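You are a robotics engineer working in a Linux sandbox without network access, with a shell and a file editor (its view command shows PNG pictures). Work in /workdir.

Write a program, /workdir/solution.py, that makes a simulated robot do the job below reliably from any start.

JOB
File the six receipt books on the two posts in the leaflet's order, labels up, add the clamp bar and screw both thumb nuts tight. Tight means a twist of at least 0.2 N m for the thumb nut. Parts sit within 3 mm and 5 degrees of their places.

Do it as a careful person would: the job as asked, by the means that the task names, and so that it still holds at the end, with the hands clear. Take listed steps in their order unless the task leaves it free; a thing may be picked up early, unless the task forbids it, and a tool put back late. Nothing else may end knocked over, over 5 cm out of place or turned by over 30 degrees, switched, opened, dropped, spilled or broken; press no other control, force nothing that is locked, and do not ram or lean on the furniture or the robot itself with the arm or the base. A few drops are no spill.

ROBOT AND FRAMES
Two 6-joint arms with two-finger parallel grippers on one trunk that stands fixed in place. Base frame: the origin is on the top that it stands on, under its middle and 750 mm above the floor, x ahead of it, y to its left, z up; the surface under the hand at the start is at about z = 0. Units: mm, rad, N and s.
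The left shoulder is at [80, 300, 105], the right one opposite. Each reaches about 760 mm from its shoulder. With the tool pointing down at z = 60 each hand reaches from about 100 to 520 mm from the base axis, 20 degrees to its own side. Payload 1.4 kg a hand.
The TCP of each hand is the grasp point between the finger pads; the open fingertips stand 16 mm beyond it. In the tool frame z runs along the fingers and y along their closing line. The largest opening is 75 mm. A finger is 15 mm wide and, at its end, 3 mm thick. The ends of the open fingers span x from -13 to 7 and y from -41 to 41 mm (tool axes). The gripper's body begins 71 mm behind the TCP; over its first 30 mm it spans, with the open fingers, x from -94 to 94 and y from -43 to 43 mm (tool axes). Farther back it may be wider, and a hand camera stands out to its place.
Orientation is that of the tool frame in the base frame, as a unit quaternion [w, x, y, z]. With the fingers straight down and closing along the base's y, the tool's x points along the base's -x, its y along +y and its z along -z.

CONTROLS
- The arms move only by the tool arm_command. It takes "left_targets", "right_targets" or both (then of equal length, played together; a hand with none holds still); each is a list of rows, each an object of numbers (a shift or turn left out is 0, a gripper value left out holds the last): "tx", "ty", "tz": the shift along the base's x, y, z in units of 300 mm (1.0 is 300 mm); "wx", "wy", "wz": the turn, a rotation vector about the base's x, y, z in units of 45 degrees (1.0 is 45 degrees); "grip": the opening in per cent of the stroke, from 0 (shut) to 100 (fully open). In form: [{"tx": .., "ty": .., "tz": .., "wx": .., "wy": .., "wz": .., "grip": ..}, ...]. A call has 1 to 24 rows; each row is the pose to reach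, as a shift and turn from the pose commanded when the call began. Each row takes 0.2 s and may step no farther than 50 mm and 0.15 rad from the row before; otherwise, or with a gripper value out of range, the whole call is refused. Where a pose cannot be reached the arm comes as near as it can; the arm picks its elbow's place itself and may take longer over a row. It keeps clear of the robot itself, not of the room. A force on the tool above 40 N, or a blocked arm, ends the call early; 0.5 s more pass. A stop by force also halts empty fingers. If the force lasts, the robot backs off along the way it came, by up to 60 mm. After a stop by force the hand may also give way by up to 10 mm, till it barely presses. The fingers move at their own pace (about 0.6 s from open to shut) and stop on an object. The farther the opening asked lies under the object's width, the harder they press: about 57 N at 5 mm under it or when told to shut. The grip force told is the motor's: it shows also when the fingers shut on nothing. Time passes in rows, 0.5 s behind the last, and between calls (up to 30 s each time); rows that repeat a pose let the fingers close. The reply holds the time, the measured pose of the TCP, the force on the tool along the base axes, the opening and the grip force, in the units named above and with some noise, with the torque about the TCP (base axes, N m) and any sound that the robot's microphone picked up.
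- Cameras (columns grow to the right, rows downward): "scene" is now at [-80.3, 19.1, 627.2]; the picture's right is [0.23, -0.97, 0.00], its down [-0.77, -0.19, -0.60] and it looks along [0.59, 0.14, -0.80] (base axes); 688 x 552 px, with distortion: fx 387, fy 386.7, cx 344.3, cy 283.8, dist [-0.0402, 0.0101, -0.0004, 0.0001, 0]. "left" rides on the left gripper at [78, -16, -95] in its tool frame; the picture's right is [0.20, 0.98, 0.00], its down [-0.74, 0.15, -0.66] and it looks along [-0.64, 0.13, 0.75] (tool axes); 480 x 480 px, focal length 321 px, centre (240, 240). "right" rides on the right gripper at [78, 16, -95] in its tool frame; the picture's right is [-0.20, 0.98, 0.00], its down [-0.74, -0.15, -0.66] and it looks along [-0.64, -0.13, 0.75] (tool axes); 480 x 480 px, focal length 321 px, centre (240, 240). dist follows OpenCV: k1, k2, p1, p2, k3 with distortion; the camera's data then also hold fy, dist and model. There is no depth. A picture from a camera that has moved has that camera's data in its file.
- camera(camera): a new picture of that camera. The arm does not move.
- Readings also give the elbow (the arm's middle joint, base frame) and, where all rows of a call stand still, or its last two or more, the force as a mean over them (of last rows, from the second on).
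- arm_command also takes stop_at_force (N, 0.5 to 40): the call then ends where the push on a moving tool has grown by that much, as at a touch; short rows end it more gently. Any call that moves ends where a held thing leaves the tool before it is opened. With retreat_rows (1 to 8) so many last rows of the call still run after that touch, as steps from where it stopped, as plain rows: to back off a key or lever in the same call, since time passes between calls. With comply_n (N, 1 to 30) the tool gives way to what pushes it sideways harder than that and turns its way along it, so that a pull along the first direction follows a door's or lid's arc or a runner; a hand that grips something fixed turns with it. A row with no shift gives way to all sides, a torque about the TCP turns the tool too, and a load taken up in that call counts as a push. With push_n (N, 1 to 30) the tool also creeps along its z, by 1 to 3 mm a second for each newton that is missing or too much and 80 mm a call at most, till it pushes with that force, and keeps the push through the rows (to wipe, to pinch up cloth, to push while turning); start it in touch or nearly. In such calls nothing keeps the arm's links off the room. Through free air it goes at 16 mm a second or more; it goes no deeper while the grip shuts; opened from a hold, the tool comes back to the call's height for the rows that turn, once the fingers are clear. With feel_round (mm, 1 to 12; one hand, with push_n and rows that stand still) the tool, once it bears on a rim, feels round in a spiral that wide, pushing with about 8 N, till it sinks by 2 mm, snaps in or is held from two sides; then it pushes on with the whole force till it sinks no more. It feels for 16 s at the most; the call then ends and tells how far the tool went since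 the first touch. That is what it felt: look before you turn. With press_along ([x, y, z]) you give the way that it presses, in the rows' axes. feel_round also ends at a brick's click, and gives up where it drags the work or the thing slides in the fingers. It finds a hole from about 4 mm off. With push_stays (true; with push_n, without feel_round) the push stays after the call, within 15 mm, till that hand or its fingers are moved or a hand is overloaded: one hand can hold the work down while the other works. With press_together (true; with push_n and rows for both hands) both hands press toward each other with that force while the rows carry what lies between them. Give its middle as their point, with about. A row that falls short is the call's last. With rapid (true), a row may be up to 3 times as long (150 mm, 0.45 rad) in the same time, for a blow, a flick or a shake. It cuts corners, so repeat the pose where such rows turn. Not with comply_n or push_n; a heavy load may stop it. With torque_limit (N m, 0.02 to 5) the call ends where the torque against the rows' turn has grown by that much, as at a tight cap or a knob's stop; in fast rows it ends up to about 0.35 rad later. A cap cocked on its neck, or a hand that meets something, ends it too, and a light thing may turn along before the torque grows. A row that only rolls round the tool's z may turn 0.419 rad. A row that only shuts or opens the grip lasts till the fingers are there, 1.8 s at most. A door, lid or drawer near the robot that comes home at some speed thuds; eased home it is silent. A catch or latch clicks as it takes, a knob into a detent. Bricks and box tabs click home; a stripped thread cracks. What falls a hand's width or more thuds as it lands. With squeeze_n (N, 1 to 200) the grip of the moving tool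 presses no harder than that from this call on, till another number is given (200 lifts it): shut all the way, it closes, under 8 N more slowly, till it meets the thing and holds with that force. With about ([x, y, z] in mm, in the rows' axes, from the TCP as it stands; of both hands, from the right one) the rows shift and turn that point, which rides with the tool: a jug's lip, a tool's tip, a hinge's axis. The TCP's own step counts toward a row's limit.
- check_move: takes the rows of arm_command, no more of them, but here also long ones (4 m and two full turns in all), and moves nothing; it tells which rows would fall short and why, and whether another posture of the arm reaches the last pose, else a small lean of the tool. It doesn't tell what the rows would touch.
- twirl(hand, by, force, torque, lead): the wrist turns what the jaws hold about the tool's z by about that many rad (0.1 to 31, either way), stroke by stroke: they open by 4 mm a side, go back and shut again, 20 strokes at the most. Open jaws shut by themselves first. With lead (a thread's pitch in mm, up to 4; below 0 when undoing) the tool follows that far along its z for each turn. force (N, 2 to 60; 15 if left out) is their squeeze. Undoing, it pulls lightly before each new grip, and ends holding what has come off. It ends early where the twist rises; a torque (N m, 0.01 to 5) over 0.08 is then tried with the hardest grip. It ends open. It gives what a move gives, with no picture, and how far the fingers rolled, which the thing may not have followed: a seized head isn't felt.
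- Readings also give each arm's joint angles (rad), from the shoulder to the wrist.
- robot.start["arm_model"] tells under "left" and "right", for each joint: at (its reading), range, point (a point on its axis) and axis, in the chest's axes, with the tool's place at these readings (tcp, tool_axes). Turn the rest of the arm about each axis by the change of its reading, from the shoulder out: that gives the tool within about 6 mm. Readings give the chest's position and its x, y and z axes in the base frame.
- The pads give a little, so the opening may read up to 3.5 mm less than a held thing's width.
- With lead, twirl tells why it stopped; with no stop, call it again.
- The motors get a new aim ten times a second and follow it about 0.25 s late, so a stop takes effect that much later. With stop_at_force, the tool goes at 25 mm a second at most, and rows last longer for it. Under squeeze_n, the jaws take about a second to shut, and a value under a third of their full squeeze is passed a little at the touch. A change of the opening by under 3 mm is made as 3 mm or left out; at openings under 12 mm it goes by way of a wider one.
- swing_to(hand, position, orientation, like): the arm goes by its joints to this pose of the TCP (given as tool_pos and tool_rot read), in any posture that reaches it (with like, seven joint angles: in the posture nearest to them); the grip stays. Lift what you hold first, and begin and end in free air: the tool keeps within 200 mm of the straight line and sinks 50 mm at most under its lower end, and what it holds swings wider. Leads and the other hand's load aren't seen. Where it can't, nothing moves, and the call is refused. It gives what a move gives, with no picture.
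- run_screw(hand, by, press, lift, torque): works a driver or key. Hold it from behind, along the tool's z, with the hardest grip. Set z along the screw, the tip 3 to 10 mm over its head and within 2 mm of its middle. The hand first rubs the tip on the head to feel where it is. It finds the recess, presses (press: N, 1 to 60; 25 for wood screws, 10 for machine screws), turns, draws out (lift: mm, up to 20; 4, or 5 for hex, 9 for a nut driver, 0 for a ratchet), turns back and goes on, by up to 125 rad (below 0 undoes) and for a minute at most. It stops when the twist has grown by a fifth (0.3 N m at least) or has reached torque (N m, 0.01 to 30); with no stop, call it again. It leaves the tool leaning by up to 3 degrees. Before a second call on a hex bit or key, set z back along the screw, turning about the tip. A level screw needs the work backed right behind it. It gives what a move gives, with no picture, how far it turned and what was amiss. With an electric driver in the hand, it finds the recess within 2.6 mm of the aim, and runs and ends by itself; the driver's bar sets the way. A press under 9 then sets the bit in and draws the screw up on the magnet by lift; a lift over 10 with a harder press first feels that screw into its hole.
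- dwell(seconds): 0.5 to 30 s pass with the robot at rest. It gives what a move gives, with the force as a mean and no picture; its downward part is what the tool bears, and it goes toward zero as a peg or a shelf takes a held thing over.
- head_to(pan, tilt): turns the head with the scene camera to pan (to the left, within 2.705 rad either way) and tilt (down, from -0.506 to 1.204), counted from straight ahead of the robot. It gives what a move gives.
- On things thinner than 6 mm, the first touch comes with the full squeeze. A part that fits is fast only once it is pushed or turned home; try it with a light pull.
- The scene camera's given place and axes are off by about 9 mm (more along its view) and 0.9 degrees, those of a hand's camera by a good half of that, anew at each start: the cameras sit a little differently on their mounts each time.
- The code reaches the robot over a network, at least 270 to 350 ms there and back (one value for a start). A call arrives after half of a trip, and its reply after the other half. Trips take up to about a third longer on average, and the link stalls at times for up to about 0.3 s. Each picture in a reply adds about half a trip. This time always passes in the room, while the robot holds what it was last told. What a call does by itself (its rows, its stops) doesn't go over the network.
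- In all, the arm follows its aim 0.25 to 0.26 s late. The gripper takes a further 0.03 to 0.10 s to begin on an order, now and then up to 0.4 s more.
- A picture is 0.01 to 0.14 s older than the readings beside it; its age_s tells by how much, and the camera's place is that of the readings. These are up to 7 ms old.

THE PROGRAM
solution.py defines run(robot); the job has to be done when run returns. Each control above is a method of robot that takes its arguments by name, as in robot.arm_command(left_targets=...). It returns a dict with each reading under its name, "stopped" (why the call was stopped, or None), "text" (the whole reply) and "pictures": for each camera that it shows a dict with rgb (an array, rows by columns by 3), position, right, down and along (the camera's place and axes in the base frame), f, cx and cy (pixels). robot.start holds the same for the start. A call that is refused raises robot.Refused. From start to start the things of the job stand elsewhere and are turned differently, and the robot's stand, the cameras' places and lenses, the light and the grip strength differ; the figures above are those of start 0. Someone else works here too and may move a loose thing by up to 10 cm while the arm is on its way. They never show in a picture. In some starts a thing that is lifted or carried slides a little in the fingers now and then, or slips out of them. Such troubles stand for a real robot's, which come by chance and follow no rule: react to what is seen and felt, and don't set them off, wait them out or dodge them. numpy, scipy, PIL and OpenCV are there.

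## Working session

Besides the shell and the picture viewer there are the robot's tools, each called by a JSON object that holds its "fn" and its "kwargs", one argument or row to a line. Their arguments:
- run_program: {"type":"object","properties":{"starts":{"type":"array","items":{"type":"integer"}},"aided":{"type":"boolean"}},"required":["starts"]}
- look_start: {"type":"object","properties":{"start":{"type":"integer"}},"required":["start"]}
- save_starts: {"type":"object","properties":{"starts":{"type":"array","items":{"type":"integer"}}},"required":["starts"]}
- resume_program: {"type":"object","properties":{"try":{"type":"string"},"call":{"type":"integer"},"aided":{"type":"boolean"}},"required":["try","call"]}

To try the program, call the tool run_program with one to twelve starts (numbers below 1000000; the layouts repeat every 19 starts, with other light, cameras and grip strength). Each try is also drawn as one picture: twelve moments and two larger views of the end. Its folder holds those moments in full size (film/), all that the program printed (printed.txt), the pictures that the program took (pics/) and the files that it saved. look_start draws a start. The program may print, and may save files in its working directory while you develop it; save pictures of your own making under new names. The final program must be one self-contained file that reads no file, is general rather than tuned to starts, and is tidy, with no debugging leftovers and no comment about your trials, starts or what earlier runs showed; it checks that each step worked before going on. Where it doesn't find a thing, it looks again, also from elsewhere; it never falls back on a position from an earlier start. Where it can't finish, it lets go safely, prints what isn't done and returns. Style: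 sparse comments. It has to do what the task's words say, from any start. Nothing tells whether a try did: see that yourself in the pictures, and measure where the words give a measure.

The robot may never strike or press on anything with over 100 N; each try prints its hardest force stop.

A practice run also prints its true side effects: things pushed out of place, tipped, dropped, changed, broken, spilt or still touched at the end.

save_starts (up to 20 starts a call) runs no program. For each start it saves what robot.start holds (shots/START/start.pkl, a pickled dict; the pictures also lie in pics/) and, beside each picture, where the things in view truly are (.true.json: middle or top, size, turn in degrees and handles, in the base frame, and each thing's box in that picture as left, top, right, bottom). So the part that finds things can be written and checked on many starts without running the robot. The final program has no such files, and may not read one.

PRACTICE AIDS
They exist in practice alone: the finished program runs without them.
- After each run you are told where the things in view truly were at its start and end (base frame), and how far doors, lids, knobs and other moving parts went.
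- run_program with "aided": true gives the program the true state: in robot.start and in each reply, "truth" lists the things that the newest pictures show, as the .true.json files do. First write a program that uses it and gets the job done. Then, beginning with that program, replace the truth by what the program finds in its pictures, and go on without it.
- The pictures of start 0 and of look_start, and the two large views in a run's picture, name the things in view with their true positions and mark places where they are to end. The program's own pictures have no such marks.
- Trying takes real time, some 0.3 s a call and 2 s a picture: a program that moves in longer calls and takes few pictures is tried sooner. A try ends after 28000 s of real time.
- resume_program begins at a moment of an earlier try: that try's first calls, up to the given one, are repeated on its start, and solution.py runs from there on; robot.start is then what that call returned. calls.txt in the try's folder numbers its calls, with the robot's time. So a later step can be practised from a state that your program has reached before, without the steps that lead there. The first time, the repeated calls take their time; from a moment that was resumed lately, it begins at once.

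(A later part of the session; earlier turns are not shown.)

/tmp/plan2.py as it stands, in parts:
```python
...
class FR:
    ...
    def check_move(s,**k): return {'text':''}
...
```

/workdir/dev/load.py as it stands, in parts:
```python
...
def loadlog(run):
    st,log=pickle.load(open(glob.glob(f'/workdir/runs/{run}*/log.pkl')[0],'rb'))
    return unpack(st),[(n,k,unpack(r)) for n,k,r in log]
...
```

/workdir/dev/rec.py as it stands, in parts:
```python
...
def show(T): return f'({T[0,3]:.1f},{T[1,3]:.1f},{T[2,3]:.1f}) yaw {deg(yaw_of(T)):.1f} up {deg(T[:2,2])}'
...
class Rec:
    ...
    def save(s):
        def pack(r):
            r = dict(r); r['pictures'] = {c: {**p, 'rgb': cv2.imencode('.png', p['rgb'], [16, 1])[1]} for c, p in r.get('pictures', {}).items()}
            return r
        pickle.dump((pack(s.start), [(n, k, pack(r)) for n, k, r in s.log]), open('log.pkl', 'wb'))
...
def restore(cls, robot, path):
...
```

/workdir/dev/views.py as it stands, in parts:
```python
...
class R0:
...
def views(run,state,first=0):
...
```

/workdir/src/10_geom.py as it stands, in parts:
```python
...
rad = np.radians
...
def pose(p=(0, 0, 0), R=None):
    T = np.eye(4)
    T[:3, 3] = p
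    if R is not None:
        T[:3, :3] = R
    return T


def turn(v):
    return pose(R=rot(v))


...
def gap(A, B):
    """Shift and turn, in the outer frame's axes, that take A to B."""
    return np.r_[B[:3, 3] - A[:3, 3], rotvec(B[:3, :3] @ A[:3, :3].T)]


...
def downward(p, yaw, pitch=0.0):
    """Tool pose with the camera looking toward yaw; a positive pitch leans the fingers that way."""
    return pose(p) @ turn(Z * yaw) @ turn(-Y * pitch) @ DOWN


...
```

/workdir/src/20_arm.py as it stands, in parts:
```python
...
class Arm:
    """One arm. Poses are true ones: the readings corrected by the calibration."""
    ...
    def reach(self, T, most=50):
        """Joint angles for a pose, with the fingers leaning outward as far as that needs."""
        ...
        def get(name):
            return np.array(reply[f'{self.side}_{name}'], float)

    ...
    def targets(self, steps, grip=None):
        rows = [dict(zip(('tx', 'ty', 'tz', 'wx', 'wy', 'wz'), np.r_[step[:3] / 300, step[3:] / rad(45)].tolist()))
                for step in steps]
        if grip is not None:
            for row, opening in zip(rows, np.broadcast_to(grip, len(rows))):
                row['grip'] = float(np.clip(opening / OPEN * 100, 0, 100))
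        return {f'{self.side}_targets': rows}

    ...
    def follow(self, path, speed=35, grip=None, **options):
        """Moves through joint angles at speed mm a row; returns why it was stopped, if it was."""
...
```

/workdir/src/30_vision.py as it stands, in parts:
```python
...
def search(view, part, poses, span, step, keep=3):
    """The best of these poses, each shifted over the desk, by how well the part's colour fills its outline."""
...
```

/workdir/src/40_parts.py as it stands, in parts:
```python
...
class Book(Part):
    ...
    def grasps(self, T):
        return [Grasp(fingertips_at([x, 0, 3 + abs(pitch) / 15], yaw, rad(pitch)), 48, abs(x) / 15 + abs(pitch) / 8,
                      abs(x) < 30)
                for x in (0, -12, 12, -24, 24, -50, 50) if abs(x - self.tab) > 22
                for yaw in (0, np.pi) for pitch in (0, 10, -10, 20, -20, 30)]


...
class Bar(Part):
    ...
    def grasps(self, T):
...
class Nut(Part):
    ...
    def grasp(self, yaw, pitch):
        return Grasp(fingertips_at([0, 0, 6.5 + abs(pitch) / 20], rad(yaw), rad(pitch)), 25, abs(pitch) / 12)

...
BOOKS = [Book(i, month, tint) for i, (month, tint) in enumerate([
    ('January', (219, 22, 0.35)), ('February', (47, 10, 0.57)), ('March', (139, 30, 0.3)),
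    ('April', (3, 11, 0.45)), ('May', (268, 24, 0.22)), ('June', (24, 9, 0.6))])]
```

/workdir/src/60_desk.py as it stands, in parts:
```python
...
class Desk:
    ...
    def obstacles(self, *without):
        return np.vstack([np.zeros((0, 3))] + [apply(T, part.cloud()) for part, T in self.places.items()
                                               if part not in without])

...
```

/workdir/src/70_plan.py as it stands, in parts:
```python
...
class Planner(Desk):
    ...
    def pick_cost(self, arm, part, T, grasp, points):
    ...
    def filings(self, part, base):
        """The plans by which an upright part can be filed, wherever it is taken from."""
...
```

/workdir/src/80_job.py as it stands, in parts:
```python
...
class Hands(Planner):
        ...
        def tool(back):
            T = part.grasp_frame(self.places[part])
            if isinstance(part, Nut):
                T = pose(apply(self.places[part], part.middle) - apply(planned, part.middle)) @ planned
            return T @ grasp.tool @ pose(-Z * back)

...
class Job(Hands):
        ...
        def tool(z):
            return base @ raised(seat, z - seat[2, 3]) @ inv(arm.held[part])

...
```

```bash
cd /workdir; cat dev/build.sh dev/full.py dev/rec.py dev/views.py dev/load.py dev/truth.py; cat /tmp/plan2.py; ls runs
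```

```text
#!/bin/bash
# usage: build.sh exp.py
cd /workdir; cat src/*.py dev/rec.py $1 > solution.py; python3 -c "import solution"
_run = run
def _wrap():
    fit, prepare = Job.fit, Job.prepare
    def fit2(self, part):
        fit(self, part); checkpoint(self, part.name)
    def prepare2(self):
        prepare(self); checkpoint(self, 'calibrated')
        for a in self.arms: log('calib', a.side, deg(a.offsets), a.shift, g6(gap(a.given_mount, a.mount)))
        for p, T in self.places.items(): log('place', p.name, show(T), p in self.examined)
    Job.fit, Job.prepare = fit2, prepare2
_wrap()
def run(robot):
    robot = Rec(robot)
    try:
        _run(robot)
        log('END')
    except Exception:
        log(traceback.format_exc()); print(traceback.format_exc()[-300:])
    finally:
        robot.save()


import pickle, time, traceback
np.set_printoptions(linewidth=200, suppress=True, precision=2)
deg = np.degrees
def show(T): return f'({T[0,3]:.1f},{T[1,3]:.1f},{T[2,3]:.1f}) yaw {deg(yaw_of(T)):.1f} up {deg(T[:2,2])}'
def g6(x): return np.r_[x[:3], deg(x[3:])].round(1)
class Rec:
    def __init__(s, robot):
        s._r = robot; s.start = robot.start; s.Refused = robot.Refused; s.log = []; s.base_count = 0; s.now = 0.0; _LOG['robot'] = s
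    def __getattr__(s, name):
        f = getattr(s._r, name)
        def call(**kw):
            rep = f(**kw); s.log.append((name, kw, rep)); s.now = rep.get('time', s.now) or s.now
            return rep
        return call
    def save(s):
        def pack(r):
            r = dict(r); r['pictures'] = {c: {**p, 'rgb': cv2.imencode('.png', p['rgb'], [16, 1])[1]} for c, p in r.get('pictures', {}).items()}
            return r
        pickle.dump((pack(s.start), [(n, k, pack(r)) for n, k, r in s.log]), open('log.pkl', 'wb'))
def checkpoint(job, tag=''):
    n = len(job.robot.log) + getattr(job.robot, 'base_count', 0)
    arms = [{k: getattr(a, k) for k in ('offsets', 'shift', 'mount', 'given_mount', 'cast', 'camera_shifts', 'home', 'points', 'axes', 'tool', 'foot', 'limits')} for a in job.arms]
    for a, d in zip(job.arms, arms): d['held'] = {p.name: H for p, H in a.held.items()}
    st = dict(arms=arms, places={p.name: T for p, T in job.places.items()}, filed=[p.name for p in job.base.filed], examined=[p.name for p in job.examined],
              rest={k: getattr(job, k) for k in ('head_error', 'far_edge', 'sides', 'spots_seen')}, last_seen={p.name: P for p, P in job.last_seen.items()}, start={k: v for k, v in job.robot.start.items() if k != 'truth'}, n=n)
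    pickle.dump(st, open(f'state_{n}.pkl', 'wb')); log('CHECKPOINT', n, tag)
def restore(cls, robot, path):
    st = pickle.load(open(path, 'rb')); live = robot.start
    robot.start = st['start']; robot.base_count = st['n']
    job = cls(robot); names = {p.name: p for p in [job.base] + job.parts}
    for a, d in zip(job.arms, st['arms']):
        a.__dict__.update(d); a.held = {names[k]: H for k, H in d['held'].items()}
    job.places = {names[k]: T for k, T in st['places'].items()}; job.base.filed = [names[k] for k in st['filed']]
    job.examined = {names[k] for k in st['examined']}; job.__dict__.update(st['rest']); job.overview = True
    job.last_seen = {names[k]: P for k, P in st.get('last_seen', {}).items()}
    rep = robot.dwell(seconds=0.5)
    for a in job.arms: a.note(rep)
    return job
_LOG = {'f': None, 'robot': None}
def log(*a):
    r = _LOG['robot']
    head = f'{len(r.log) + r.base_count:4d} {r.now:6.1f}' if r is not None else ''
    if _LOG['f'] is None: _LOG['f'] = open('debug.txt', 'w') if r is not None else __import__('sys').stdout
    print(head, *a, file=_LOG['f'], flush=True)
def probe(job, arm, start, tool, reached):
    r = job.robot.dwell(seconds=1.0)
    log('      PROBE', r[f'{arm.side}_ft_torque'], r[f'{arm.side}_wrist_force'])
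exec(open('/workdir/dev/load.py').read()); exec(open('/workdir/dev/geofit.py').read())
exec(open('/workdir/dev/rec.py').read())
class R0:
    def __init__(s,st): s.start=st; s.start0=st
    def dwell(s,seconds): return s.start0
    def camera(s,camera): return s.next
def views(run,state,first=0):
    st,log=loadlog(run); rb=R0(st)
    job=restore(Job,rb,glob.glob(f'/workdir/runs/{run}*/{state}')[0] if not state.startswith('/') else state)
    V=[]
    for a in job.arms: a.held={}
    for i,(n,k,r) in enumerate(log):
        if n=='camera' and k['camera']!='scene':
            rb.next=r; a=job.arms[k['camera']=='right']; v=job.look(a); v.tool=a.pose; v.i=i; v.truth=r.get('truth',[]); v.side=a.side; v.opening=a.opening
            if i>=first: V.append(v)
        elif 'left_tool_pos' in r:
            for a in job.arms: a.note(r)
    return job,V
def crop(v,P,r=60,S=4,gain=1.2):
    u,w=np.clip(v.project(np.array(P,float)),0,479).astype(int)
    im=np.clip(v.image*gain,0,255).astype(np.uint8)[...,::-1]
    return cv2.resize(cv2.copyMakeBorder(im,r,r,r,r,0)[w:w+2*r,u:u+2*r],None,fx=S,fy=S,interpolation=cv2.INTER_CUBIC)
import glob,pickle,json,re,time
for _f in sorted(glob.glob('/workdir/src/*.py')): exec(compile(open(_f).read(),_f,'exec'))
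np.set_printoptions(linewidth=200,suppress=True,precision=2)
deg=np.degrees
def unpack(r):
    for p in r.get('pictures',{}).values():
        if p['rgb'].ndim<3: p['rgb']=cv2.imdecode(p['rgb'],1)
    return r
def loadlog(run):
    st,log=pickle.load(open(glob.glob(f'/workdir/runs/{run}*/log.pkl')[0],'rb'))
    return unpack(st),[(n,k,unpack(r)) for n,k,r in log]
class Fake:
    def __init__(s,st): s.start=st
    def camera(s,camera): return s.next
def replay(run):
    """yields (call number, arm, picture) with arm state updated"""
    st,log=loadlog(run);rb=Fake(st);arms={h:Arm(rb,h) for h in('left','right')};out=[]
    for i,(n,k,r) in enumerate(log):
        if n=='camera':
            c=k['camera']
            if c=='scene': out.append((i,c,None,None,r['pictures'][c]))
            else:
                rb.next=r;p=arms[c].look();out.append((i,c,arms[c].q.copy(),arms[c].opening,p))
        elif 'left_tool_pos' in r:
            for a in arms.values():a.note(r)
    return arms,out
def draw(view,part,T,im=None,S=2,col=(0,255,0)):
    if im is None:
        im=cv2.resize(np.clip(view.image,0,255).astype(np.uint8)[...,::-1],None,fx=S,fy=S,interpolation=cv2.INTER_CUBIC)
    E=outline_in(view,part,T);uv=view.project(apply(T,E[:,:3]));ok=view.visible(uv)
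    for (u,v),o in zip(uv,ok): cv2.circle(im,(int(((u+.5)*S-.5)*8),int(((v+.5)*S-.5)*8)),8,col if o else (0,0,255),-1,cv2.LINE_AA,3)
    return im
def show(T): return f'({T[0,3]:.1f},{T[1,3]:.1f},{T[2,3]:.1f}) yaw {deg(yaw_of(T)):.1f} up {deg(T[:2,2])}'
def tile(ims,cols,name='/workdir/pics/a.png'):
    H=max(i.shape[0] for i in ims);W=max(i.shape[1] for i in ims)
    ims=[cv2.copyMakeBorder(i,0,H-i.shape[0],0,W-i.shape[1],0) for i in ims]
    while len(ims)%cols: ims.append(ims[0]*0)
    cv2.imwrite(name,np.vstack([np.hstack(ims[i:i+cols]) for i in range(0,len(ims),cols)]))
def g6(x): return np.r_[x[:3], deg(x[3:])].round(1)
class End(Exception): pass
class Play:
    """plays a log back in order, skipping calls that are not asked for"""
    class Refused(Exception): pass
    def __init__(s,run): s.start,s.log=loadlog(run);s.i=0
    def __getattr__(s,name):
        def call(**kw):
            if s.i>=len(s.log): raise End()
            n,k,r=s.log[s.i]
            if n!=name:
                if name=='check_move': return {'text':''}
                if n=='check_move': s.i+=1;return call(**kw)
                if name=='arm_command': return next(r for n,k,r in s.log[s.i-1::-1] if 'left_tool_pos' in r)
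                s.i+=1;return call(**kw)
            s.i+=1;return r
        return call
def log(*a):
    if VERBOSE: print(*a)
VERBOSE=True
import json,glob
def things(s):
    out={}
    for c in('scene','left','right'):
        for t in json.load(open(f'/workdir/shots/{s}/pics/000_{c}.true.json'))['things']:
            k=t['name']
            if k=='thumb nut':
                k='nut1' if 'nut1' not in out or out['nut1']['centre']==t['centre'] else 'nut2'
            out[k]=t
    return out
import sys
exec(open('/workdir/dev/load.py').read()); exec(open('/workdir/dev/truth.py').read())
class FR:
    class Refused(Exception): pass
    def __init__(s,st): s.start=st
    def camera(s,camera): return s.start
    def check_move(s,**k): return {'text':''}
def setup(L):
    st=pickle.load(open(f'/workdir/shots/{L}/start.pkl','rb'))
    job=Job(FR(st)); job.park=lambda arm: None; job.survey(); job.survey=lambda: None
    th=things(L); job.places={}
    b=th['post file base']; job.places[job.base]=flat(*b['centre'][:2],0,rad(b['yaw']))
    xs=[t['centre'][0] for k,t in th.items() if any(w in k for w in('book','nut','bar','base'))]; job.far_edge=max(xs+[450])+80
    return job,th
if __name__=='__main__':
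  for L in map(int,sys.argv[1:]):
    job,th=setup(L); job.base.filed=BOOKS+[job.bar]
    for k,n in zip(('nut1','nut2'),job.nuts):
        t=th.get(k)
        if not t: print(L,k,'not seen'); continue
        out=[]
        fil=job.filings(n,job.places[job.base])
        for d in range(0,360,30 if t['tilt']>5 else 360):
            job.places[n]=pose(t['centre'])@turn(Z*rad(d))@turn(Y*rad(t['tilt']))@pose(-n.middle*0-Z*7.5)
            T=job.places[n]; pts=job.obstacles(n)
            D=job.direct(n,T,fil)
            picks=[(job.pick_cost(a,n,T,g,pts)+g.cost) for a in job.arms for g in n.grasps(T)]
            out.append(f'{D[0].cost:.0f}' if D else f'r{min(picks):.0f}')
        job.places.pop(n)
        print(L,k,t['centre'],t['tilt'],t['foot_top_z'],' '.join(out))
002_start1
003_start4
004_start6
005_start7
006_start19
006_start20
006_start21
006_start22
006_start23
006_start24
006_start25
006_start26
006_start27
006_start28
007_start19
008_start24
009_start19
010_start23
010_start25
010_start26
010_start30
010_start35
010_start36
011_start19
012_start19
013_start19
014_start19
015_start28
015_start38
016_start28
017_start28
018_start28
019_start28
020_start28
021_start28
022_start114
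022_start121
022_start125
022_start131
```

```bash
cd /workdir; cat runs/022_start114/debug.txt | cut -c1-220 | sed -n 1,200p | tail -90; cat dev/geofit.py; ls runs/022_start114
```

```text
  42   91.0 sightings [('l', 'Feb'), ('l', 'May'), ('l', 'Feb'), ('l', 'Mar'), ('l', 'May'), ('l', 'Feb'), ('l', 'May'), ('l', 'Jan'), ('l', 'Apr'), ('l', 'Jan'), ('l', 'Apr'), ('l', 'Jun'), ('l', 'Jan'), ('l', 'Apr'), (
  42   91.0 sightings [('l', 'Feb'), ('l', 'May'), ('l', 'Feb'), ('l', 'Mar'), ('l', 'May'), ('l', 'Feb'), ('l', 'May'), ('l', 'Jan'), ('l', 'Apr'), ('l', 'Jan'), ('l', 'Apr'), ('l', 'Jan'), ('l', 'Apr'), ('l', 'Jun'), (
  42   91.0 CHECKPOINT 42 calibrated
  42   91.0 calib left [-0.35  1.7   0.96 -0.42 -1.19  0.47] [2.03 4.08 9.44] [-8.1  0.8 -0.5 -0.1  0.1  0.3]
  42   91.0 calib right [ 0.64  0.61  0.53  2.33  2.91 -1.33] [9.81 2.49 2.7 ] [ 3.6  4.1 -5.9  0.1 -0.1 -0.1]
  42   91.0 place base (279.2,114.6,-0.1) yaw -8.5 up [ 0.49 -0.19] True
  42   91.0 place January book (274.3,-151.9,8.6) yaw -95.1 up [0.13 0.14] True
  42   91.0 place February book (367.0,344.4,6.5) yaw -94.6 up [ 0.21 -0.12] True
  42   91.0 place March book (170.3,312.4,8.3) yaw 102.2 up [ 0.08 -0.01] True
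  42   91.0 place April book (190.0,-141.2,9.4) yaw -98.1 up [0.03 0.27] True
  42   91.0 place May book (283.4,348.1,7.8) yaw -89.6 up [ 0.01 -0.16] True
  42   91.0 place June book (356.7,-162.0,7.6) yaw -99.1 up [0.06 0.18] True
  42   91.0 place clamp bar (451.2,258.4,2.1) yaw 108.5 up [ 6.13 -1.05] False
  42   91.0 place first thumb nut (441.4,-200.2,6.9) yaw -94.7 up [-41.04   3.81] False
  42   91.0 place second thumb nut (334.0,-278.2,13.6) yaw -163.7 up [-16.09  54.94] False
  42   91.0 January book (274.3,-151.9,8.6) yaw -95.1 up [0.13 0.14] left 2.5 [-5.47  0.   19.37] [ 0.34  0.   -0.94] direct
  47  110.8    refit January book 0.98 227 [-0.7  0.3  0.3  0.1  0.5 -0.2]
  49  112.6    refit January book 0.97 226 [-1.6 -0.5 -0.6 -0.1 -0.  -0.1]
  52  118.7    at grasp [ 0.1 -0.   1.4  0.  -0.1 -0.1]
  53  120.8    opening 47.7 33.1
  55  122.5    hold 0.93 204 [-1.6  0.1 -0.8  0.4 -0.7 -0.1] 47.7 33.3
  55  122.5    shift [-65.13 -25.65   0.47]
  58  130.3    hold 0.91 204 [-0.   0.   0.  -0.1 -0.   0. ] 47.7 33.7
  58  130.3    base 0.93 17 [-1.  -1.4 -1.7 -0.1  0.  -0.1] [71.44 22.   32.8 ]
  60  138.6       at [ -0.    0.3 106.9  -0.3  -0.1  -0.1] [ 0.2 -0.4 -0.9]
  61  144.2       at [  0.3  -0.3 104.5  -0.1  -0.5  -0.3] [ 1.5 -0.2  4.2]
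  63  150.9       at [ 0.9  1.3 92.2  0.4  0.4  0.5] [ 0.1 -0.8  0.6]
  64  150.9    hold 0.92 204 [ 0.1 -0.1 -0.1  0.1  0.2 -0.1] 47.7 33.7
  64  150.9       at [ 0.5  1.1 92.   0.4  0.6  0.6] [ 0.1 -0.8  0.6]
  65  154.6    down [-2.   0.5  9.8  0.2  0.6  0.2] [0.2 2.5 1.1]
  68  158.7    seated 0.99 [-1.1  0.3  3.8  0.3  0.3 -0. ]
  68  158.7 CHECKPOINT 68 January book
  68  158.7 February book (367.0,344.4,6.5) yaw -94.6 up [ 0.21 -0.12] left 1.1 [ 0.  0. 19.] [ 0.  0. -1.] direct
  70  163.7    refit February book 0.99 213 [ 1.3  0.5 -1.   0.7 -0.4  0.2]
  72  165.8    refit February book 0.98 217 [-1.1 -0.5  0.2 -0.   0.5 -0. ]
  76  175.9    at grasp [-0.3 -0.1  0.1 -0.2 -0.1  0.2]
  77  178.0    opening 47.7 33.9
  79  179.7    hold 0.96 191 [-2.2  0.1  0.2  0.7  0.5  0.1] 47.7 34.2
  79  179.7    shift [ 20.03 -51.22   0.  ]
  82  189.4    hold 0.95 191 [ 0.   0.  -0.1 -0.1  0.  -0. ] 47.7 34.2
  82  189.4    base 0.87 170 [-0.2  1.5 -1.9  0.3  1.1  0.2] [0.16 0.19 0.33]
  84  197.5       at [  0.3  -0.  107.    0.1  -0.1  -0.2] [ 0.6 -0.8 -1.4]
  85  203.1       at [-0.2  0.1 97.5  0.2  0.1  0.2] [0.1 0.7 0.3]
  85  203.1       at [-0.2  0.1 97.5  0.2  0.1  0.2] [0.1 0.7 0.3]
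  86  203.1    hold 0.95 191 [ 0.  -0.   0.   0.1 -0.  -0. ] 47.7 34.3
  86  203.1       at [-0.5 -0.4 97.7  0.2  0.1  0.2] [0.1 0.7 0.3]
  87  206.8    down [-0.9  0.6  1.   0.2  0.1  0.2] [ 1.  -0.6  2. ]
  90  210.7    seated 1.0 [-0.3  0.   2.1  1.1  1.   0.1]
  90  210.7 CHECKPOINT 90 February book
 110  218.5 FAILED March book no hand can take it
 115  237.8 FAILED March book out of reach
 122  262.6 FAILED March book out of reach
 129  287.5 FAILED March book out of reach
 136  312.3 FAILED March book out of reach
 143  337.1 FAILED March book out of reach
 150  362.3 FAILED March book out of reach
 154  375.2 END
def geofit(mk,g,obs,reach=3,iters=6,level=None):
    """obs: list of (views,T). mk(g)->part"""
    g=np.array(g,float);n=len(g)
    for it in range(iters):
        b=mk(g);F=[(T,[(v,)+find_edges(v,b,T,reach) for v in vs]) for vs,T in obs];g0=g.copy()
        def res(x):
            b=mk(x[:n]);r=[]
            for k,(T,fs) in enumerate(F):
                T1=moved(T,x[n+6*k:n+6+6*k])
                for v,E,e,nn,w in fs:
                    E1=b.outline(apply(inv(T),v.eye))
                    j=np.argmin(norm(E[:,None,:3]-E1[None,:,:3],axis=2)+5*norm(E[:,None,3:9]-E1[None,:,3:9],axis=2),1)
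                    P=E1[j,:3]+E1[j,3:6]*((E[:,:3]-E1[j,:3])*E1[j,3:6]).sum(1)[:,None]
                    r.append(((v.project(apply(T1,P))-e)*nn).sum(1)*np.sqrt(w))
            r.append((x[:n]-g0)*.3);r.append(x[n:]*.01)
            return np.concatenate(r)
        s=least_squares(res,np.r_[g,np.zeros(6*len(F))],loss='cauchy',f_scale=.5,x_scale='jac',max_nfev=8,diff_step=None);g=s.x[:n]
        obs=[(vs,moved(T,s.x[n+6*k:n+6+6*k])) for k,(vs,T) in enumerate(obs)];print(g,np.median(abs(s.fun)))
    return g,obs
def zoom(v,part,T,r=60,S=4):
    im=draw(v,part,T,S=S);u,w=((v.project(T[:3,3])+.5)*S).astype(int);R=r*S
    return cv2.copyMakeBorder(im,R,R,R,R,0)[max(w,0):max(w,0)+2*R,max(u,0):max(u,0)+2*R]
calls.txt
debug.txt
film
film.png
log.pkl
pics
printed.txt
solution.py
state_42.pkl
state_68.pkl
state_90.pkl
```

```bash
cd /workdir; cat > /tmp/m1.py <<'E'
exec(open('/workdir/dev/load.py').read())
st,log=loadlog('022_start114')
for i,(n,k,r) in enumerate(log):
    if 88<=i<=124:
        print(i+1,n,[kk for kk in k], (r.get('text','')[:330].replace('\n',' | ') if n=='check_move' or r.get('stopped') or 'reach' in r.get('text','') else ''), r.get('left_tool_pos'))
E
python3 /tmp/m1.py
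```

```text
89 arm_command ['left_targets']  [277.0, 111.6, 131.1]
90 camera ['camera']  None
91 check_move ['left_targets'] left hand would fall short: row 8, 9, 10, 11, 12, 13, 14, 15, 16, 17, 18, 19, 20, 21, 22, 23, 24 (row 8: the arm would meet the robot's body; short by 13.0 mm and 0.122 rad; no clear posture reaches the last pose from here; it does with the tool turned by [-0.436, 0.297, 0.0] rad about the base axes) None
92 check_move ['left_targets'] left hand would fall short: row 8, 9, 10, 11, 12, 13, 14, 15, 16, 17, 18, 19, 20, 21, 22, 23, 24 (row 8: the arm would meet the robot's body; short by 12.0 mm and 0.105 rad; no clear posture reaches the last pose from here; it does with the tool turned by [-0.436, 0.279, 0.052] rad about the base axes) None
93 check_move ['left_targets'] left hand would fall short: row 8, 9, 10, 11, 12, 13, 14, 15, 16, 17, 18, 19, 20, 21, 22, 23, 24 (row 8: the arm would meet the robot's body; short by 14.0 mm and 0.122 rad; no clear posture reaches the last pose from here; it does with the tool turned by [-0.436, 0.279, 0.07] rad about the base axes) None
94 check_move ['left_targets'] left hand would fall short: row 8, 9, 10, 11, 12, 13, 14, 15, 16, 17, 18, 19, 20, 21, 22, 23, 24 (row 8: the arm would meet the robot's body; short by 14.0 mm and 0.122 rad; no clear posture reaches the last pose from here; it does with the tool turned by [-0.436, 0.297, 0.0] rad about the base axes) None
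95 check_move ['left_targets'] left hand would fall short: row 8, 9, 10, 11, 12, 13, 14, 15, 16, 17, 18, 19, 20, 21, 22, 23, 24 (row 8: the arm would meet the robot's body; short by 7.0 mm and 0.052 rad; no clear posture reaches the last pose from here; it does with the tool turned by [-0.436, 0.262, 0.122] rad about the base axes) None
96 check_move ['left_targets'] left hand would fall short: row 8, 9, 10, 11, 12, 13, 14, 15, 16, 17, 18, 19, 20, 21, 22, 23, 24 (row 8: the arm would meet the robot's body; short by 11.0 mm and 0.087 rad; no clear posture reaches the last pose from here; it does with the tool turned by [-0.436, 0.262, 0.122] rad about the base axes) None
97 arm_command ['left_targets']  [135.8, 496.7, 153.3]
98 camera ['camera']  None
99 check_move ['left_targets'] left hand would fall short: row 7, 8, 9, 10, 11, 12, 13, 14, 15, 16, 17, 18, 19, 20, 21, 22, 23, 24 (row 7: the arm would meet the robot's body; short by 8.0 mm and 0.035 rad; no clear posture reaches the last pose from here; it does with the tool turned by [-0.105, 0.506, 0.017] rad about the base axes) None
100 check_move ['left_targets'] left hand would fall short: row 8, 9, 10, 11, 12, 13, 14, 15, 16, 17, 18, 19, 20, 21, 22, 23, 24 (row 8: the arm would meet the robot's body; short by 20.0 mm and 0.332 rad; no clear posture reaches the last pose from here; it does with the tool turned by [-0.105, 0.506, 0.0] rad about the base axes) None
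101 check_move ['left_targets'] left hand would fall short: row 7, 8, 9, 10, 11, 12, 13, 14, 15, 16, 17, 18, 19, 20, 21, 22, 23, 24 (row 7: the arm would meet the robot's body; short by 5.0 mm and 0.017 rad; no clear posture reaches the last pose from here; it does with the tool turned by [-0.436, 0.297, 0.0] rad about the base axes) None
102 check_move ['left_targets'] left hand would fall short: row 8, 9, 10, 11, 12, 13, 14, 15, 16, 17, 18, 19, 20, 21, 22, 23, 24 (row 8: the arm would meet the robot's body; short by 19.0 mm and 0.314 rad; no clear posture reaches the last pose from here; it does with the tool turned by [-0.105, 0.506, 0.0] rad about the base axes) None
103 check_move ['left_targets'] left hand would fall short: row 8, 9, 10, 11, 12, 13, 14, 15, 16, 17, 18, 19, 20, 21, 22, 23, 24 (row 8: the arm would meet the robot's body; short by 23.0 mm and 0.087 rad; no clear posture reaches the last pose from here; it does with the tool turned by [-0.436, 0.279, -0.052] rad about the base axes) None
104 check_move ['left_targets'] left hand would fall short: row 8, 9, 10, 11, 12, 13, 14, 15, 16, 17, 18, 19, 20, 21, 22, 23, 24 (row 8: the arm would meet the robot's body; short by 13.0 mm and 0.227 rad; no clear posture reaches the last pose from here; it does with the tool turned by [-0.105, 0.506, 0.087] rad about the base axes) None
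105 check_move ['left_targets'] left hand would fall short: row 8, 9, 10, 11, 12, 13, 14, 15, 16, 17, 18, 19, 20, 21, 22, 23, 24 (row 8: the arm would meet the robot's body; short by 24.0 mm and 0.349 rad; no clear posture reaches the last pose from here; it does with the tool turned by [-0.105, 0.506, -0.087] rad about the base axes) None
106 check_move ['left_targets'] left hand would fall short: row 7, 8, 9, 10, 11, 12, 13, 14, 15, 16, 17, 18, 19, 20, 21, 22, 23, 24 (row 7: the arm would meet the robot's body; short by 7.0 mm and 0.017 rad; no clear posture reaches the last pose from here; it does with the tool turned by [-0.105, 0.506, 0.105] rad about the base axes) None
107 check_move ['left_targets'] left hand would fall short: row 8, 9, 10, 11, 12, 13, 14, 15, 16, 17, 18, 19, 20, 21, 22, 23, 24 (row 8: the arm would meet the robot's body; short by 17.0 mm and 0.07 rad; no clear posture reaches the last pose from here; it does with the tool turned by [-0.436, 0.279, -0.052] rad about the base axes) None
108 check_move ['left_targets'] left hand would fall short: row 8, 9, 10, 11, 12, 13, 14, 15, 16, 17, 18, 19, 20, 21, 22, 23, 24 (row 8: the arm would meet the robot's body; short by 15.0 mm and 0.279 rad; no clear posture reaches the last pose from here; it does with the tool turned by [-0.105, 0.506, 0.087] rad about the base axes) None
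109 check_move ['left_targets'] left hand would fall short: row 7, 8, 9, 10, 11, 12, 13, 14, 15, 16, 17, 18, 19, 20, 21, 22, 23, 24 (row 7: the arm would meet the robot's body; short by 8.0 mm and 0.035 rad; no clear posture reaches the last pose from here; it does with the tool turned by [-0.105, 0.506, 0.105] rad about the base axes) None
110 check_move ['left_targets'] left hand would fall short: row 8, 9, 10, 11, 12, 13, 14, 15, 16, 17, 18, 19, 20, 21, 22, 23, 24 (row 8: the arm would meet the robot's body; short by 21.0 mm and 0.314 rad; no clear posture reaches the last pose from here; it does with the tool turned by [-0.105, 0.506, -0.087] rad about the base axes) None
111 dwell ['seconds']  [135.6, 496.8, 153.1]
112 dwell ['seconds']  [135.6, 496.7, 153.1]
113 camera ['camera']  None
114 arm_command ['right_targets']  [135.4, 496.7, 153.0]
115 arm_command ['right_targets'] time: 237.8 | left_tool_pos: [135.4, 496.6, 153.0] | left_tool_rot: [0.013, -0.555, 0.832, 0.016] | left_wrist_force: [0.6, 0.8, 1.1] | left_ft_torque: [-0.02, 0.02, 0.02] | left_opening: 74.7 | left_grasp_force: 0.1 | left_joint angles: [-1.192, -0.099, 0.0, 1.801, 1.398, 1.581, -0.017] | left_elbow: [58.0, 294.2, 368.2] | right_tool_pos: [165.6 [135.4, 496.6, 153.0]
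116 dwell ['seconds']  [135.4, 496.6, 153.0]
117 dwell ['seconds']  [135.4, 496.6, 153.0]
118 arm_command ['right_targets']  [135.3, 496.5, 152.9]
119 arm_command ['right_targets']  [135.3, 496.5, 152.9]
120 camera ['camera']  None
121 arm_command ['right_targets']  [134.9, 496.5, 153.0]
122 arm_command ['right_targets'] time: 262.6 | left_tool_pos: [135.4, 496.3, 153.0] | left_tool_rot: [0.013, -0.554, 0.832, 0.016] | left_wrist_force: [-0.4, 0.2, 1.3] | left_ft_torque: [-0.02, 0.02, 0.0] | left_opening: 74.7 | left_grasp_force: 0.1 | left_joint angles: [-1.192, -0.099, 0.0, 1.803, 1.398, 1.581, -0.017] | left_elbow: [58.0, 294.2, 368.2] | right_tool_pos: [165.9 [135.4, 496.3, 153.0]
123 dwell ['seconds']  [135.3, 496.3, 153.0]
124 dwell ['seconds']  [135.3, 496.3, 153.0]
125 arm_command ['right_targets']  [135.4, 496.3, 152.9]
```

```bash
cd /workdir; cat > /tmp/m1.py <<'E'
exec(open('/workdir/dev/views.py').read())
st,log=loadlog('022_start114')
print(log[114][2]['text'])
rb=R0(st); job=restore(Job,rb,'/workdir/runs/022_start114/state_90.pkl')
part=BOOKS[2]; T=job.places[part]; print(show(T))
fil=job.filings(part,job.places[job.base]); pts=job.obstacles(part)
for a in job.arms:
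  for g in part.grasps(T):
    c=job.pick_cost(a,part,T,g,pts)
    f=[p.cost for p in fil if p.arm is a and np.allclose(p.grasp.tool,g.tool)]
    if c<np.inf: print(a.side,g.tool[:3,3],g.tool[:3,2],g.tool[:3,0],round(c,1),f)
print(st['arm_model']['left'])
E
python3 /tmp/m1.py
```

```text
time: 237.8
left_tool_pos: [135.4, 496.6, 153.0]
left_tool_rot: [0.013, -0.555, 0.832, 0.016]
left_wrist_force: [0.6, 0.8, 1.1]
left_ft_torque: [-0.02, 0.02, 0.02]
left_opening: 74.7
left_grasp_force: 0.1
left_joint angles: [-1.192, -0.099, 0.0, 1.801, 1.398, 1.581, -0.017]
left_elbow: [58.0, 294.2, 368.2]
right_tool_pos: [165.6, 249.4, 171.7]
right_tool_rot: [-0.29, 0.832, -0.459, -0.116]
right_wrist_force: [-1.6, -6.6, -3.1]
right_ft_torque: [0.04, 0.01, -0.06]
right_opening: 75.0
right_grasp_force: 0.1
right_joint angles: [1.428, 0.81, 0.0, 0.6, 1.098, 1.56, -0.702]
right_elbow: [90.1, -91.0, 287.1]
right hand out of reach, approached as far as the arm can: row 22 (row 22: the arm would meet the other arm; short by 13.0 mm and 0.035 rad)
right joints allow a turn about the tool's z of: [0.0, 0.0]
chest position: [-0.2, 0.1, 105.0]
chest axes: [[1.0, 0.0, 0.0], [0.0, 1.0, 0.0], [0.0, 0.0, 1.0]]
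head pan, tilt: [0.002, 0.998]
(170.3,312.4,8.3) yaw 102.2 up [ 0.08 -0.01]
left [12.  0. 19.] [ 0.  0. -1.] [-1.  0.  0.] 3 [np.float64(2.0053529602859306)]
left [ 9.22  0.   19.42] [ 0.17  0.   -0.98] [-0.98  0.   -0.17] 3.3 [2.05]
left [14.78  0.   19.42] [-0.17  0.   -0.98] [-0.98  0.    0.17] 3 []
left [ 6.53  0.   19.37] [ 0.34  0.   -0.94] [-0.94  0.   -0.34] 4.6 [3.3]
left [17.47  0.   19.37] [-0.34  0.   -0.94] [-0.94  0.    0.34] 3 []
left [12.  0. 19.] [ 0.  0. -1.] [ 1. -0.  0.] 3 []
left [14.78 -0.   19.42] [-0.17  0.   -0.98] [ 0.98 -0.   -0.17] 3.2 []
left [ 9.22  0.   19.42] [ 0.17 -0.   -0.98] [ 0.98 -0.    0.17] 3 []
left [17.47 -0.   19.37] [-0.34  0.   -0.94] [ 0.94 -0.   -0.34] 4.1 []
left [ 6.53  0.   19.37] [ 0.34 -0.   -0.94] [ 0.94 -0.    0.34] 3 []
left [24.  0. 19.] [ 0.  0. -1.] [-1.  0.  0.] 3 [np.float64(2.9430656632750436)]
left [21.22  0.   19.42] [ 0.17  0.   -0.98] [-0.98  0.   -0.17] 3.1 [2.85]
left [26.78  0.   19.42] [-0.17  0.   -0.98] [-0.98  0.    0.17] 3 []
left [18.53  0.   19.37] [ 0.34  0.   -0.94] [-0.94  0.   -0.34] 3.8 [4.1]
left [29.47  0.   19.37] [-0.34  0.   -0.94] [-0.94  0.    0.34] 3 []
left [24.  0. 19.] [ 0.  0. -1.] [ 1. -0.  0.] 3 []
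left [26.78 -0.   19.42] [-0.17  0.   -0.98] [ 0.98 -0.   -0.17] 3.4 []
left [21.22  0.   19.42] [ 0.17 -0.   -0.98] [ 0.98 -0.    0.17] 3 []
left [29.47 -0.   19.37] [-0.34  0.   -0.94] [ 0.94 -0.   -0.34] 5.4 []
left [18.53  0.   19.37] [ 0.34 -0.   -0.94] [ 0.94 -0.    0.34] 3 []
left [-50.   0.  19.] [ 0.  0. -1.] [-1.  0.  0.] 3 []
left [-47.22   0.    19.42] [-0.17  0.   -0.98] [-0.98  0.    0.17] 3 []
left [-44.53   0.    19.37] [-0.34  0.   -0.94] [-0.94  0.    0.34] 3 []
left [-50.   0.  19.] [ 0.  0. -1.] [ 1. -0.  0.] 3 []
left [-47.22  -0.    19.42] [-0.17  0.   -0.98] [ 0.98 -0.   -0.17] 3 []
left [-52.78   0.    19.42] [ 0.17 -0.   -0.98] [ 0.98 -0.    0.17] 3 []
left [-44.53  -0.    19.37] [-0.34  0.   -0.94] [ 0.94 -0.   -0.34] 3 []
left [-55.47   0.    19.37] [ 0.34 -0.   -0.94] [ 0.94 -0.    0.34] 3 []
left [-42.    -0.    18.86] [-0.5   0.   -0.87] [ 0.87 -0.   -0.5 ] 5.0 []
left [50.  0. 19.] [ 0.  0. -1.] [-1.  0.  0.] 3 []
left [47.22  0.   19.42] [ 0.17  0.   -0.98] [-0.98  0.   -0.17] 3 []
left [52.78  0.   19.42] [-0.17  0.   -0.98] [-0.98  0.    0.17] 3 []
left [44.53  0.   19.37] [ 0.34  0.   -0.94] [-0.94  0.   -0.34] 3.1 []
left [55.47  0.   19.37] [-0.34  0.   -0.94] [-0.94  0.    0.34] 3 []
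left [42.    0.   18.86] [ 0.5   0.   -0.87] [-0.87  0.   -0.5 ] 6.7 []
left [50.  0. 19.] [ 0.  0. -1.] [ 1. -0.  0.] 3.0 []
left [52.78 -0.   19.42] [-0.17  0.   -0.98] [ 0.98 -0.   -0.17] 4.0 []
left [47.22  0.   19.42] [ 0.17 -0.   -0.98] [ 0.98 -0.    0.17] 3 []
left [44.53  0.   19.37] [ 0.34 -0.   -0.94] [ 0.94 -0.    0.34] 3 []
{'at': [0.00681, 0.44872, 0.0, 1.33727, 1.37811, 1.56486, 0.00716], 'range': [[-2.58309, 3.01942], [-1.53589, 2.05949], [0.0, 0.0], [0.03491, 3.05433], [-1.53589, 1.53589], [0.03491, 3.10669], [-2.05949, 2.05949]], 'point': [[60.0, 300.0, -40.9], [80.0, 299.8, 0.0], [80.0, 299.8, 0.0], [194.5, 299.1, 237.9], [446.7, 297.3, 244.2], [484.5, 297.1, 169.3], [444.2, 297.2, 134.9]], 'axis': [[0.0, 0.0, -1.0], [0.0069, 1.0, 0.0], [0.0, 0.0, 0.0], [0.0069, 1.0, 0.0], [0.0069, 1.0, 0.0], [0.9997, -0.0069, -0.0225], [0.0225, 0.0058, 0.9997]], 'slides': [False, False, False, False, False, False, False], 'tcp': [397.3, 296.4, 5.0], 'tool_axes': [[-0.9997, -0.0003, 0.0226], [-0.0004, 1.0, -0.0058], [-0.0225, -0.0058, -0.9997]]}
```

View /workdir/runs/022_start114/film.png

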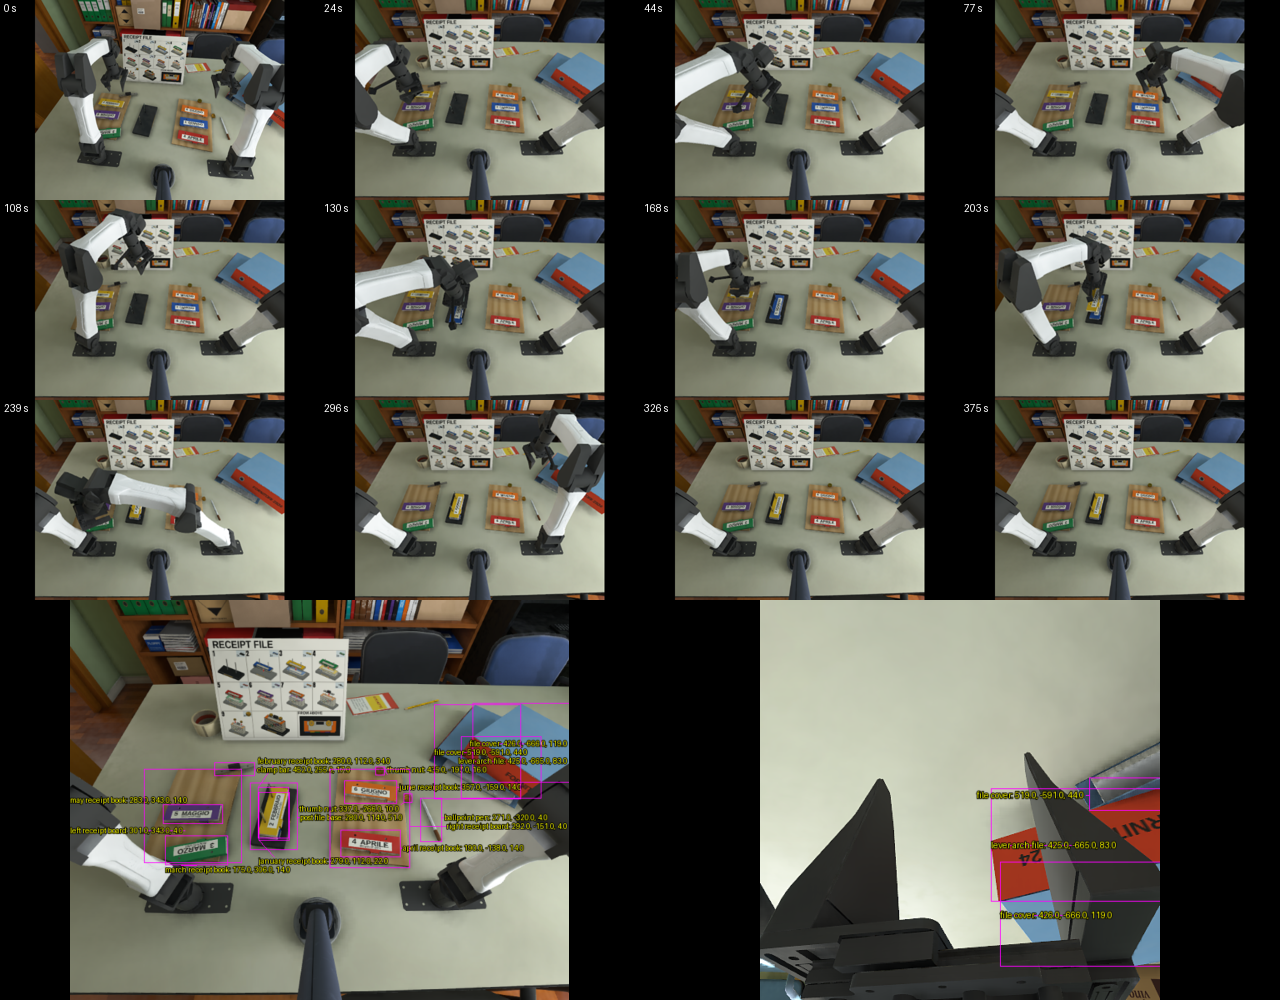

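```bash
cd /workdir; cat > /tmp/exp.py <<'E'
import re
def run(robot):
    robot = Rec(robot)
    arm = Arm(robot, 'left')
    out = []
    try:
        arm.follow([arm.reach(downward([300, 300, 120], 0))])
        for op in (75,):
          for z in (19, 50, 85):
            for roll in (0, 30, 60, 90, 110, -30, -60, -90, -110):
                for pitch in (-20, 0, 20):
                    for side in ((0, 6, 12) if abs(roll) == 90 else (0,)):
                        radii = np.arange(190, 70, -5.0)
                        steps = []
                        for r in radii:
                            T = pose([60 + r, 300, z]) @ turn(Y * rad(side)) @ downward([0, 0, 0], rad(roll), rad(pitch))
                            steps.append(gap(arm.read, T))
                        text = robot.check_move(**arm.targets(steps))['text']
                        m = re.search(r'row (\d+): ([^;]*);', text)
                        res = (radii[int(m.group(1)) - 1], m.group(2)) if m else (0, text[:40])
                        log(z, roll, pitch, side, *res)
    finally:
        robot.save()
E
dev/build.sh /tmp/exp.py
```

```text
(no output)
```

{"fn": "run_program", "kwargs": {
  "starts": [114],
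  "aided": true
}}

```text
start 114: the program ran to its end; ended at 40 s after 118 calls; force stops 0; side effects: none; picture: runs/023_start114/film.png
truly, at the start (base frame, mm): post file base middle [280.0, 114.0, 51.0], turned -8.0 degrees; january receipt book middle [274.0, -149.0, 14.0], turned -95.0 degrees; february receipt book middle [367.0, 340.0, 14.0], turned -94.0 degrees; march receipt book middle [175.0, 306.0, 14.0], turned 102.0 degrees; april receipt book middle [190.0, -138.0, 14.0], turned -98.0 degrees; may receipt book middle [283.0, 343.0, 14.0], turned -89.0 degrees; june receipt book middle [357.0, -159.0, 14.0], turned -99.0 degrees; clamp bar middle [452.0, 255.0, 17.0], turned -69.0 degrees; thumb nut middle [337.0, -266.0, 10.0], turned -176.0 degrees; thumb nut middle [435.0, -197.0, 16.0], turned -151.0 degrees; left receipt board middle [301.0, 343.0, 4.0], turned -92.0 degrees; ballpoint pen middle [271.0, -320.0, 4.0], turned -172.0 degrees; right receipt board middle [292.0, -151.0, 4.0], turned -97.0 degrees; tape roll middle [655.0, 385.0, 24.0], turned 180.0 degrees; file cover middle [519.0, -591.0, 44.0], turned to -0.0 degrees (shut 0.0, open 178.0); lever arch file middle [520.0, -590.0, 23.0], turned 138.0 degrees
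truly, at the end (base frame, mm): post file base middle [280.0, 114.0, 51.0], turned -8.0 degrees; january receipt book middle [274.0, -149.0, 14.0], turned -95.0 degrees; february receipt book middle [367.0, 340.0, 14.0], turned -94.0 degrees; march receipt book middle [175.0, 306.0, 14.0], turned 102.0 degrees; april receipt book middle [190.0, -138.0, 14.0], turned -98.0 degrees; may receipt book middle [283.0, 343.0, 14.0], turned -89.0 degrees; june receipt book middle [357.0, -159.0, 14.0], turned -99.0 degrees; clamp bar middle [452.0, 255.0, 17.0], turned -69.0 degrees; thumb nut middle [337.0, -266.0, 10.0], turned -176.0 degrees; thumb nut middle [435.0, -197.0, 16.0], turned -151.0 degrees; left receipt board middle [301.0, 343.0, 4.0], turned -92.0 degrees; ballpoint pen middle [271.0, -320.0, 4.0], turned -172.0 degrees; right receipt board middle [292.0, -151.0, 4.0], turned -97.0 degrees; file cover middle [519.0, -591.0, 44.0], turned to -0.0 degrees (shut 0.0, open 178.0); lever arch file middle [520.0, -590.0, 23.0], turned 138.0 degrees; file cover middle [426.0, -666.0, 119.0], turned to -0.0 degrees (shut 0.0, open 178.0)
truly, parts that move: file cover turns from 0 (shut) to 178 (open) degrees: -0 at the start, -0 to -0 on the way, -0 at the end; file cover turns from 0 (shut) to 178 (open) degrees: -0 at the start, -0 to -0 on the way, -0 at the end; file cover turns from 0 (shut) to 178 (open) degrees: -0 at the start, -0 to -0 on the way, -0 at the end
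```

```bash
cd /workdir; cut -c13- runs/023_start114/debug.txt | sed "s/the arm would meet the robot's body/body/" | awk '{printf "%s | ", $0} NR%5==0{print ""}'
```

```text
19 0 -20 0 120.0 body | 19 0 0 0 160.0 body | 19 0 20 0 190.0 body | 19 30 -20 0 75.0 body | 19 30 0 0 105.0 body | 
19 30 20 0 115.0 body | 19 60 -20 0 85.0 body | 19 60 0 0 115.0 body | 19 60 20 0 130.0 body | 19 90 -20 0 120.0 body | 
19 90 -20 6 115.0 body | 19 90 -20 12 110.0 body | 19 90 0 0 125.0 body | 19 90 0 6 120.0 body | 19 90 0 12 115.0 body | 
19 90 20 0 130.0 body | 19 90 20 6 120.0 body | 19 90 20 12 115.0 body | 19 110 -20 0 135.0 body | 19 110 0 0 135.0 body | 
19 110 20 0 130.0 body | 19 -30 -20 0 125.0 body | 19 -30 0 0 150.0 body | 19 -30 20 0 170.0 body | 19 -60 -20 0 95.0 body | 
19 -60 0 0 115.0 body | 19 -60 20 0 125.0 body | 19 -90 -20 0 115.0 body | 19 -90 -20 6 115.0 body | 19 -90 -20 12 110.0 body | 
19 -90 0 0 125.0 body | 19 -90 0 6 120.0 body | 19 -90 0 12 115.0 body | 19 -90 20 0 130.0 body | 19 -90 20 6 120.0 body | 
19 -90 20 12 115.0 body | 19 -110 -20 0 140.0 body | 19 -110 0 0 135.0 body | 19 -110 20 0 135.0 body | 50 0 -20 0 105.0 body | 
50 0 0 0 150.0 body | 50 0 20 0 190.0 body | 50 30 -20 0 0 every row is in reach | 50 30 0 0 80.0 body | 50 30 20 0 105.0 body | 
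50 60 -20 0 100.0 body | 50 60 0 0 115.0 body | 50 60 20 0 130.0 body | 50 90 -20 0 125.0 body | 50 90 -20 6 115.0 body | 
50 90 -20 12 110.0 body | 50 90 0 0 130.0 body | 50 90 0 6 120.0 body | 50 90 0 12 110.0 body | 50 90 20 0 130.0 body | 
50 90 20 6 120.0 body | 50 90 20 12 110.0 body | 50 110 -20 0 135.0 body | 50 110 0 0 135.0 body | 50 110 20 0 125.0 body | 
50 -30 -20 0 110.0 body | 50 -30 0 0 145.0 body | 50 -30 20 0 165.0 body | 50 -60 -20 0 100.0 body | 50 -60 0 0 120.0 body | 
50 -60 20 0 135.0 body | 50 -90 -20 0 120.0 body | 50 -90 -20 6 115.0 body | 50 -90 -20 12 110.0 body | 50 -90 0 0 125.0 body | 
50 -90 0 6 120.0 body | 50 -90 0 12 110.0 body | 50 -90 20 0 130.0 body | 50 -90 20 6 120.0 body | 50 -90 20 12 110.0 body | 
50 -110 -20 0 135.0 body | 50 -110 0 0 140.0 body | 50 -110 20 0 130.0 body | 85 0 -20 0 90.0 body | 85 0 0 0 115.0 body | 
85 0 20 0 175.0 body | 85 30 -20 0 80.0 body | 85 30 0 0 80.0 body | 85 30 20 0 90.0 body | 85 60 -20 0 100.0 body | 
85 60 0 0 110.0 body | 85 60 20 0 115.0 body | 85 90 -20 0 110.0 body | 85 90 -20 6 110.0 body | 85 90 -20 12 105.0 body | 
85 90 0 0 115.0 body | 85 90 0 6 110.0 body | 85 90 0 12 105.0 body | 85 90 20 0 115.0 body | 85 90 20 6 110.0 body | 
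85 90 20 12 110.0 body | 85 110 -20 0 125.0 body | 85 110 0 0 125.0 body | 85 110 20 0 115.0 body | 85 -30 -20 0 90.0 body | 
85 -30 0 0 110.0 body | 85 -30 20 0 145.0 body | 85 -60 -20 0 100.0 body | 85 -60 0 0 110.0 body | 85 -60 20 0 120.0 body | 
85 -90 -20 0 115.0 body | 85 -90 -20 6 110.0 body | 85 -90 -20 12 105.0 body | 85 -90 0 0 115.0 body | 85 -90 0 6 110.0 body | 
85 -90 0 12 105.0 body | 85 -90 20 0 115.0 body | 85 -90 20 6 110.0 body | 85 -90 20 12 110.0 body | 85 -110 -20 0 130.0 body | 
85 -110 0 0 125.0 body | 85 -110 20 0 120.0 body | 
```

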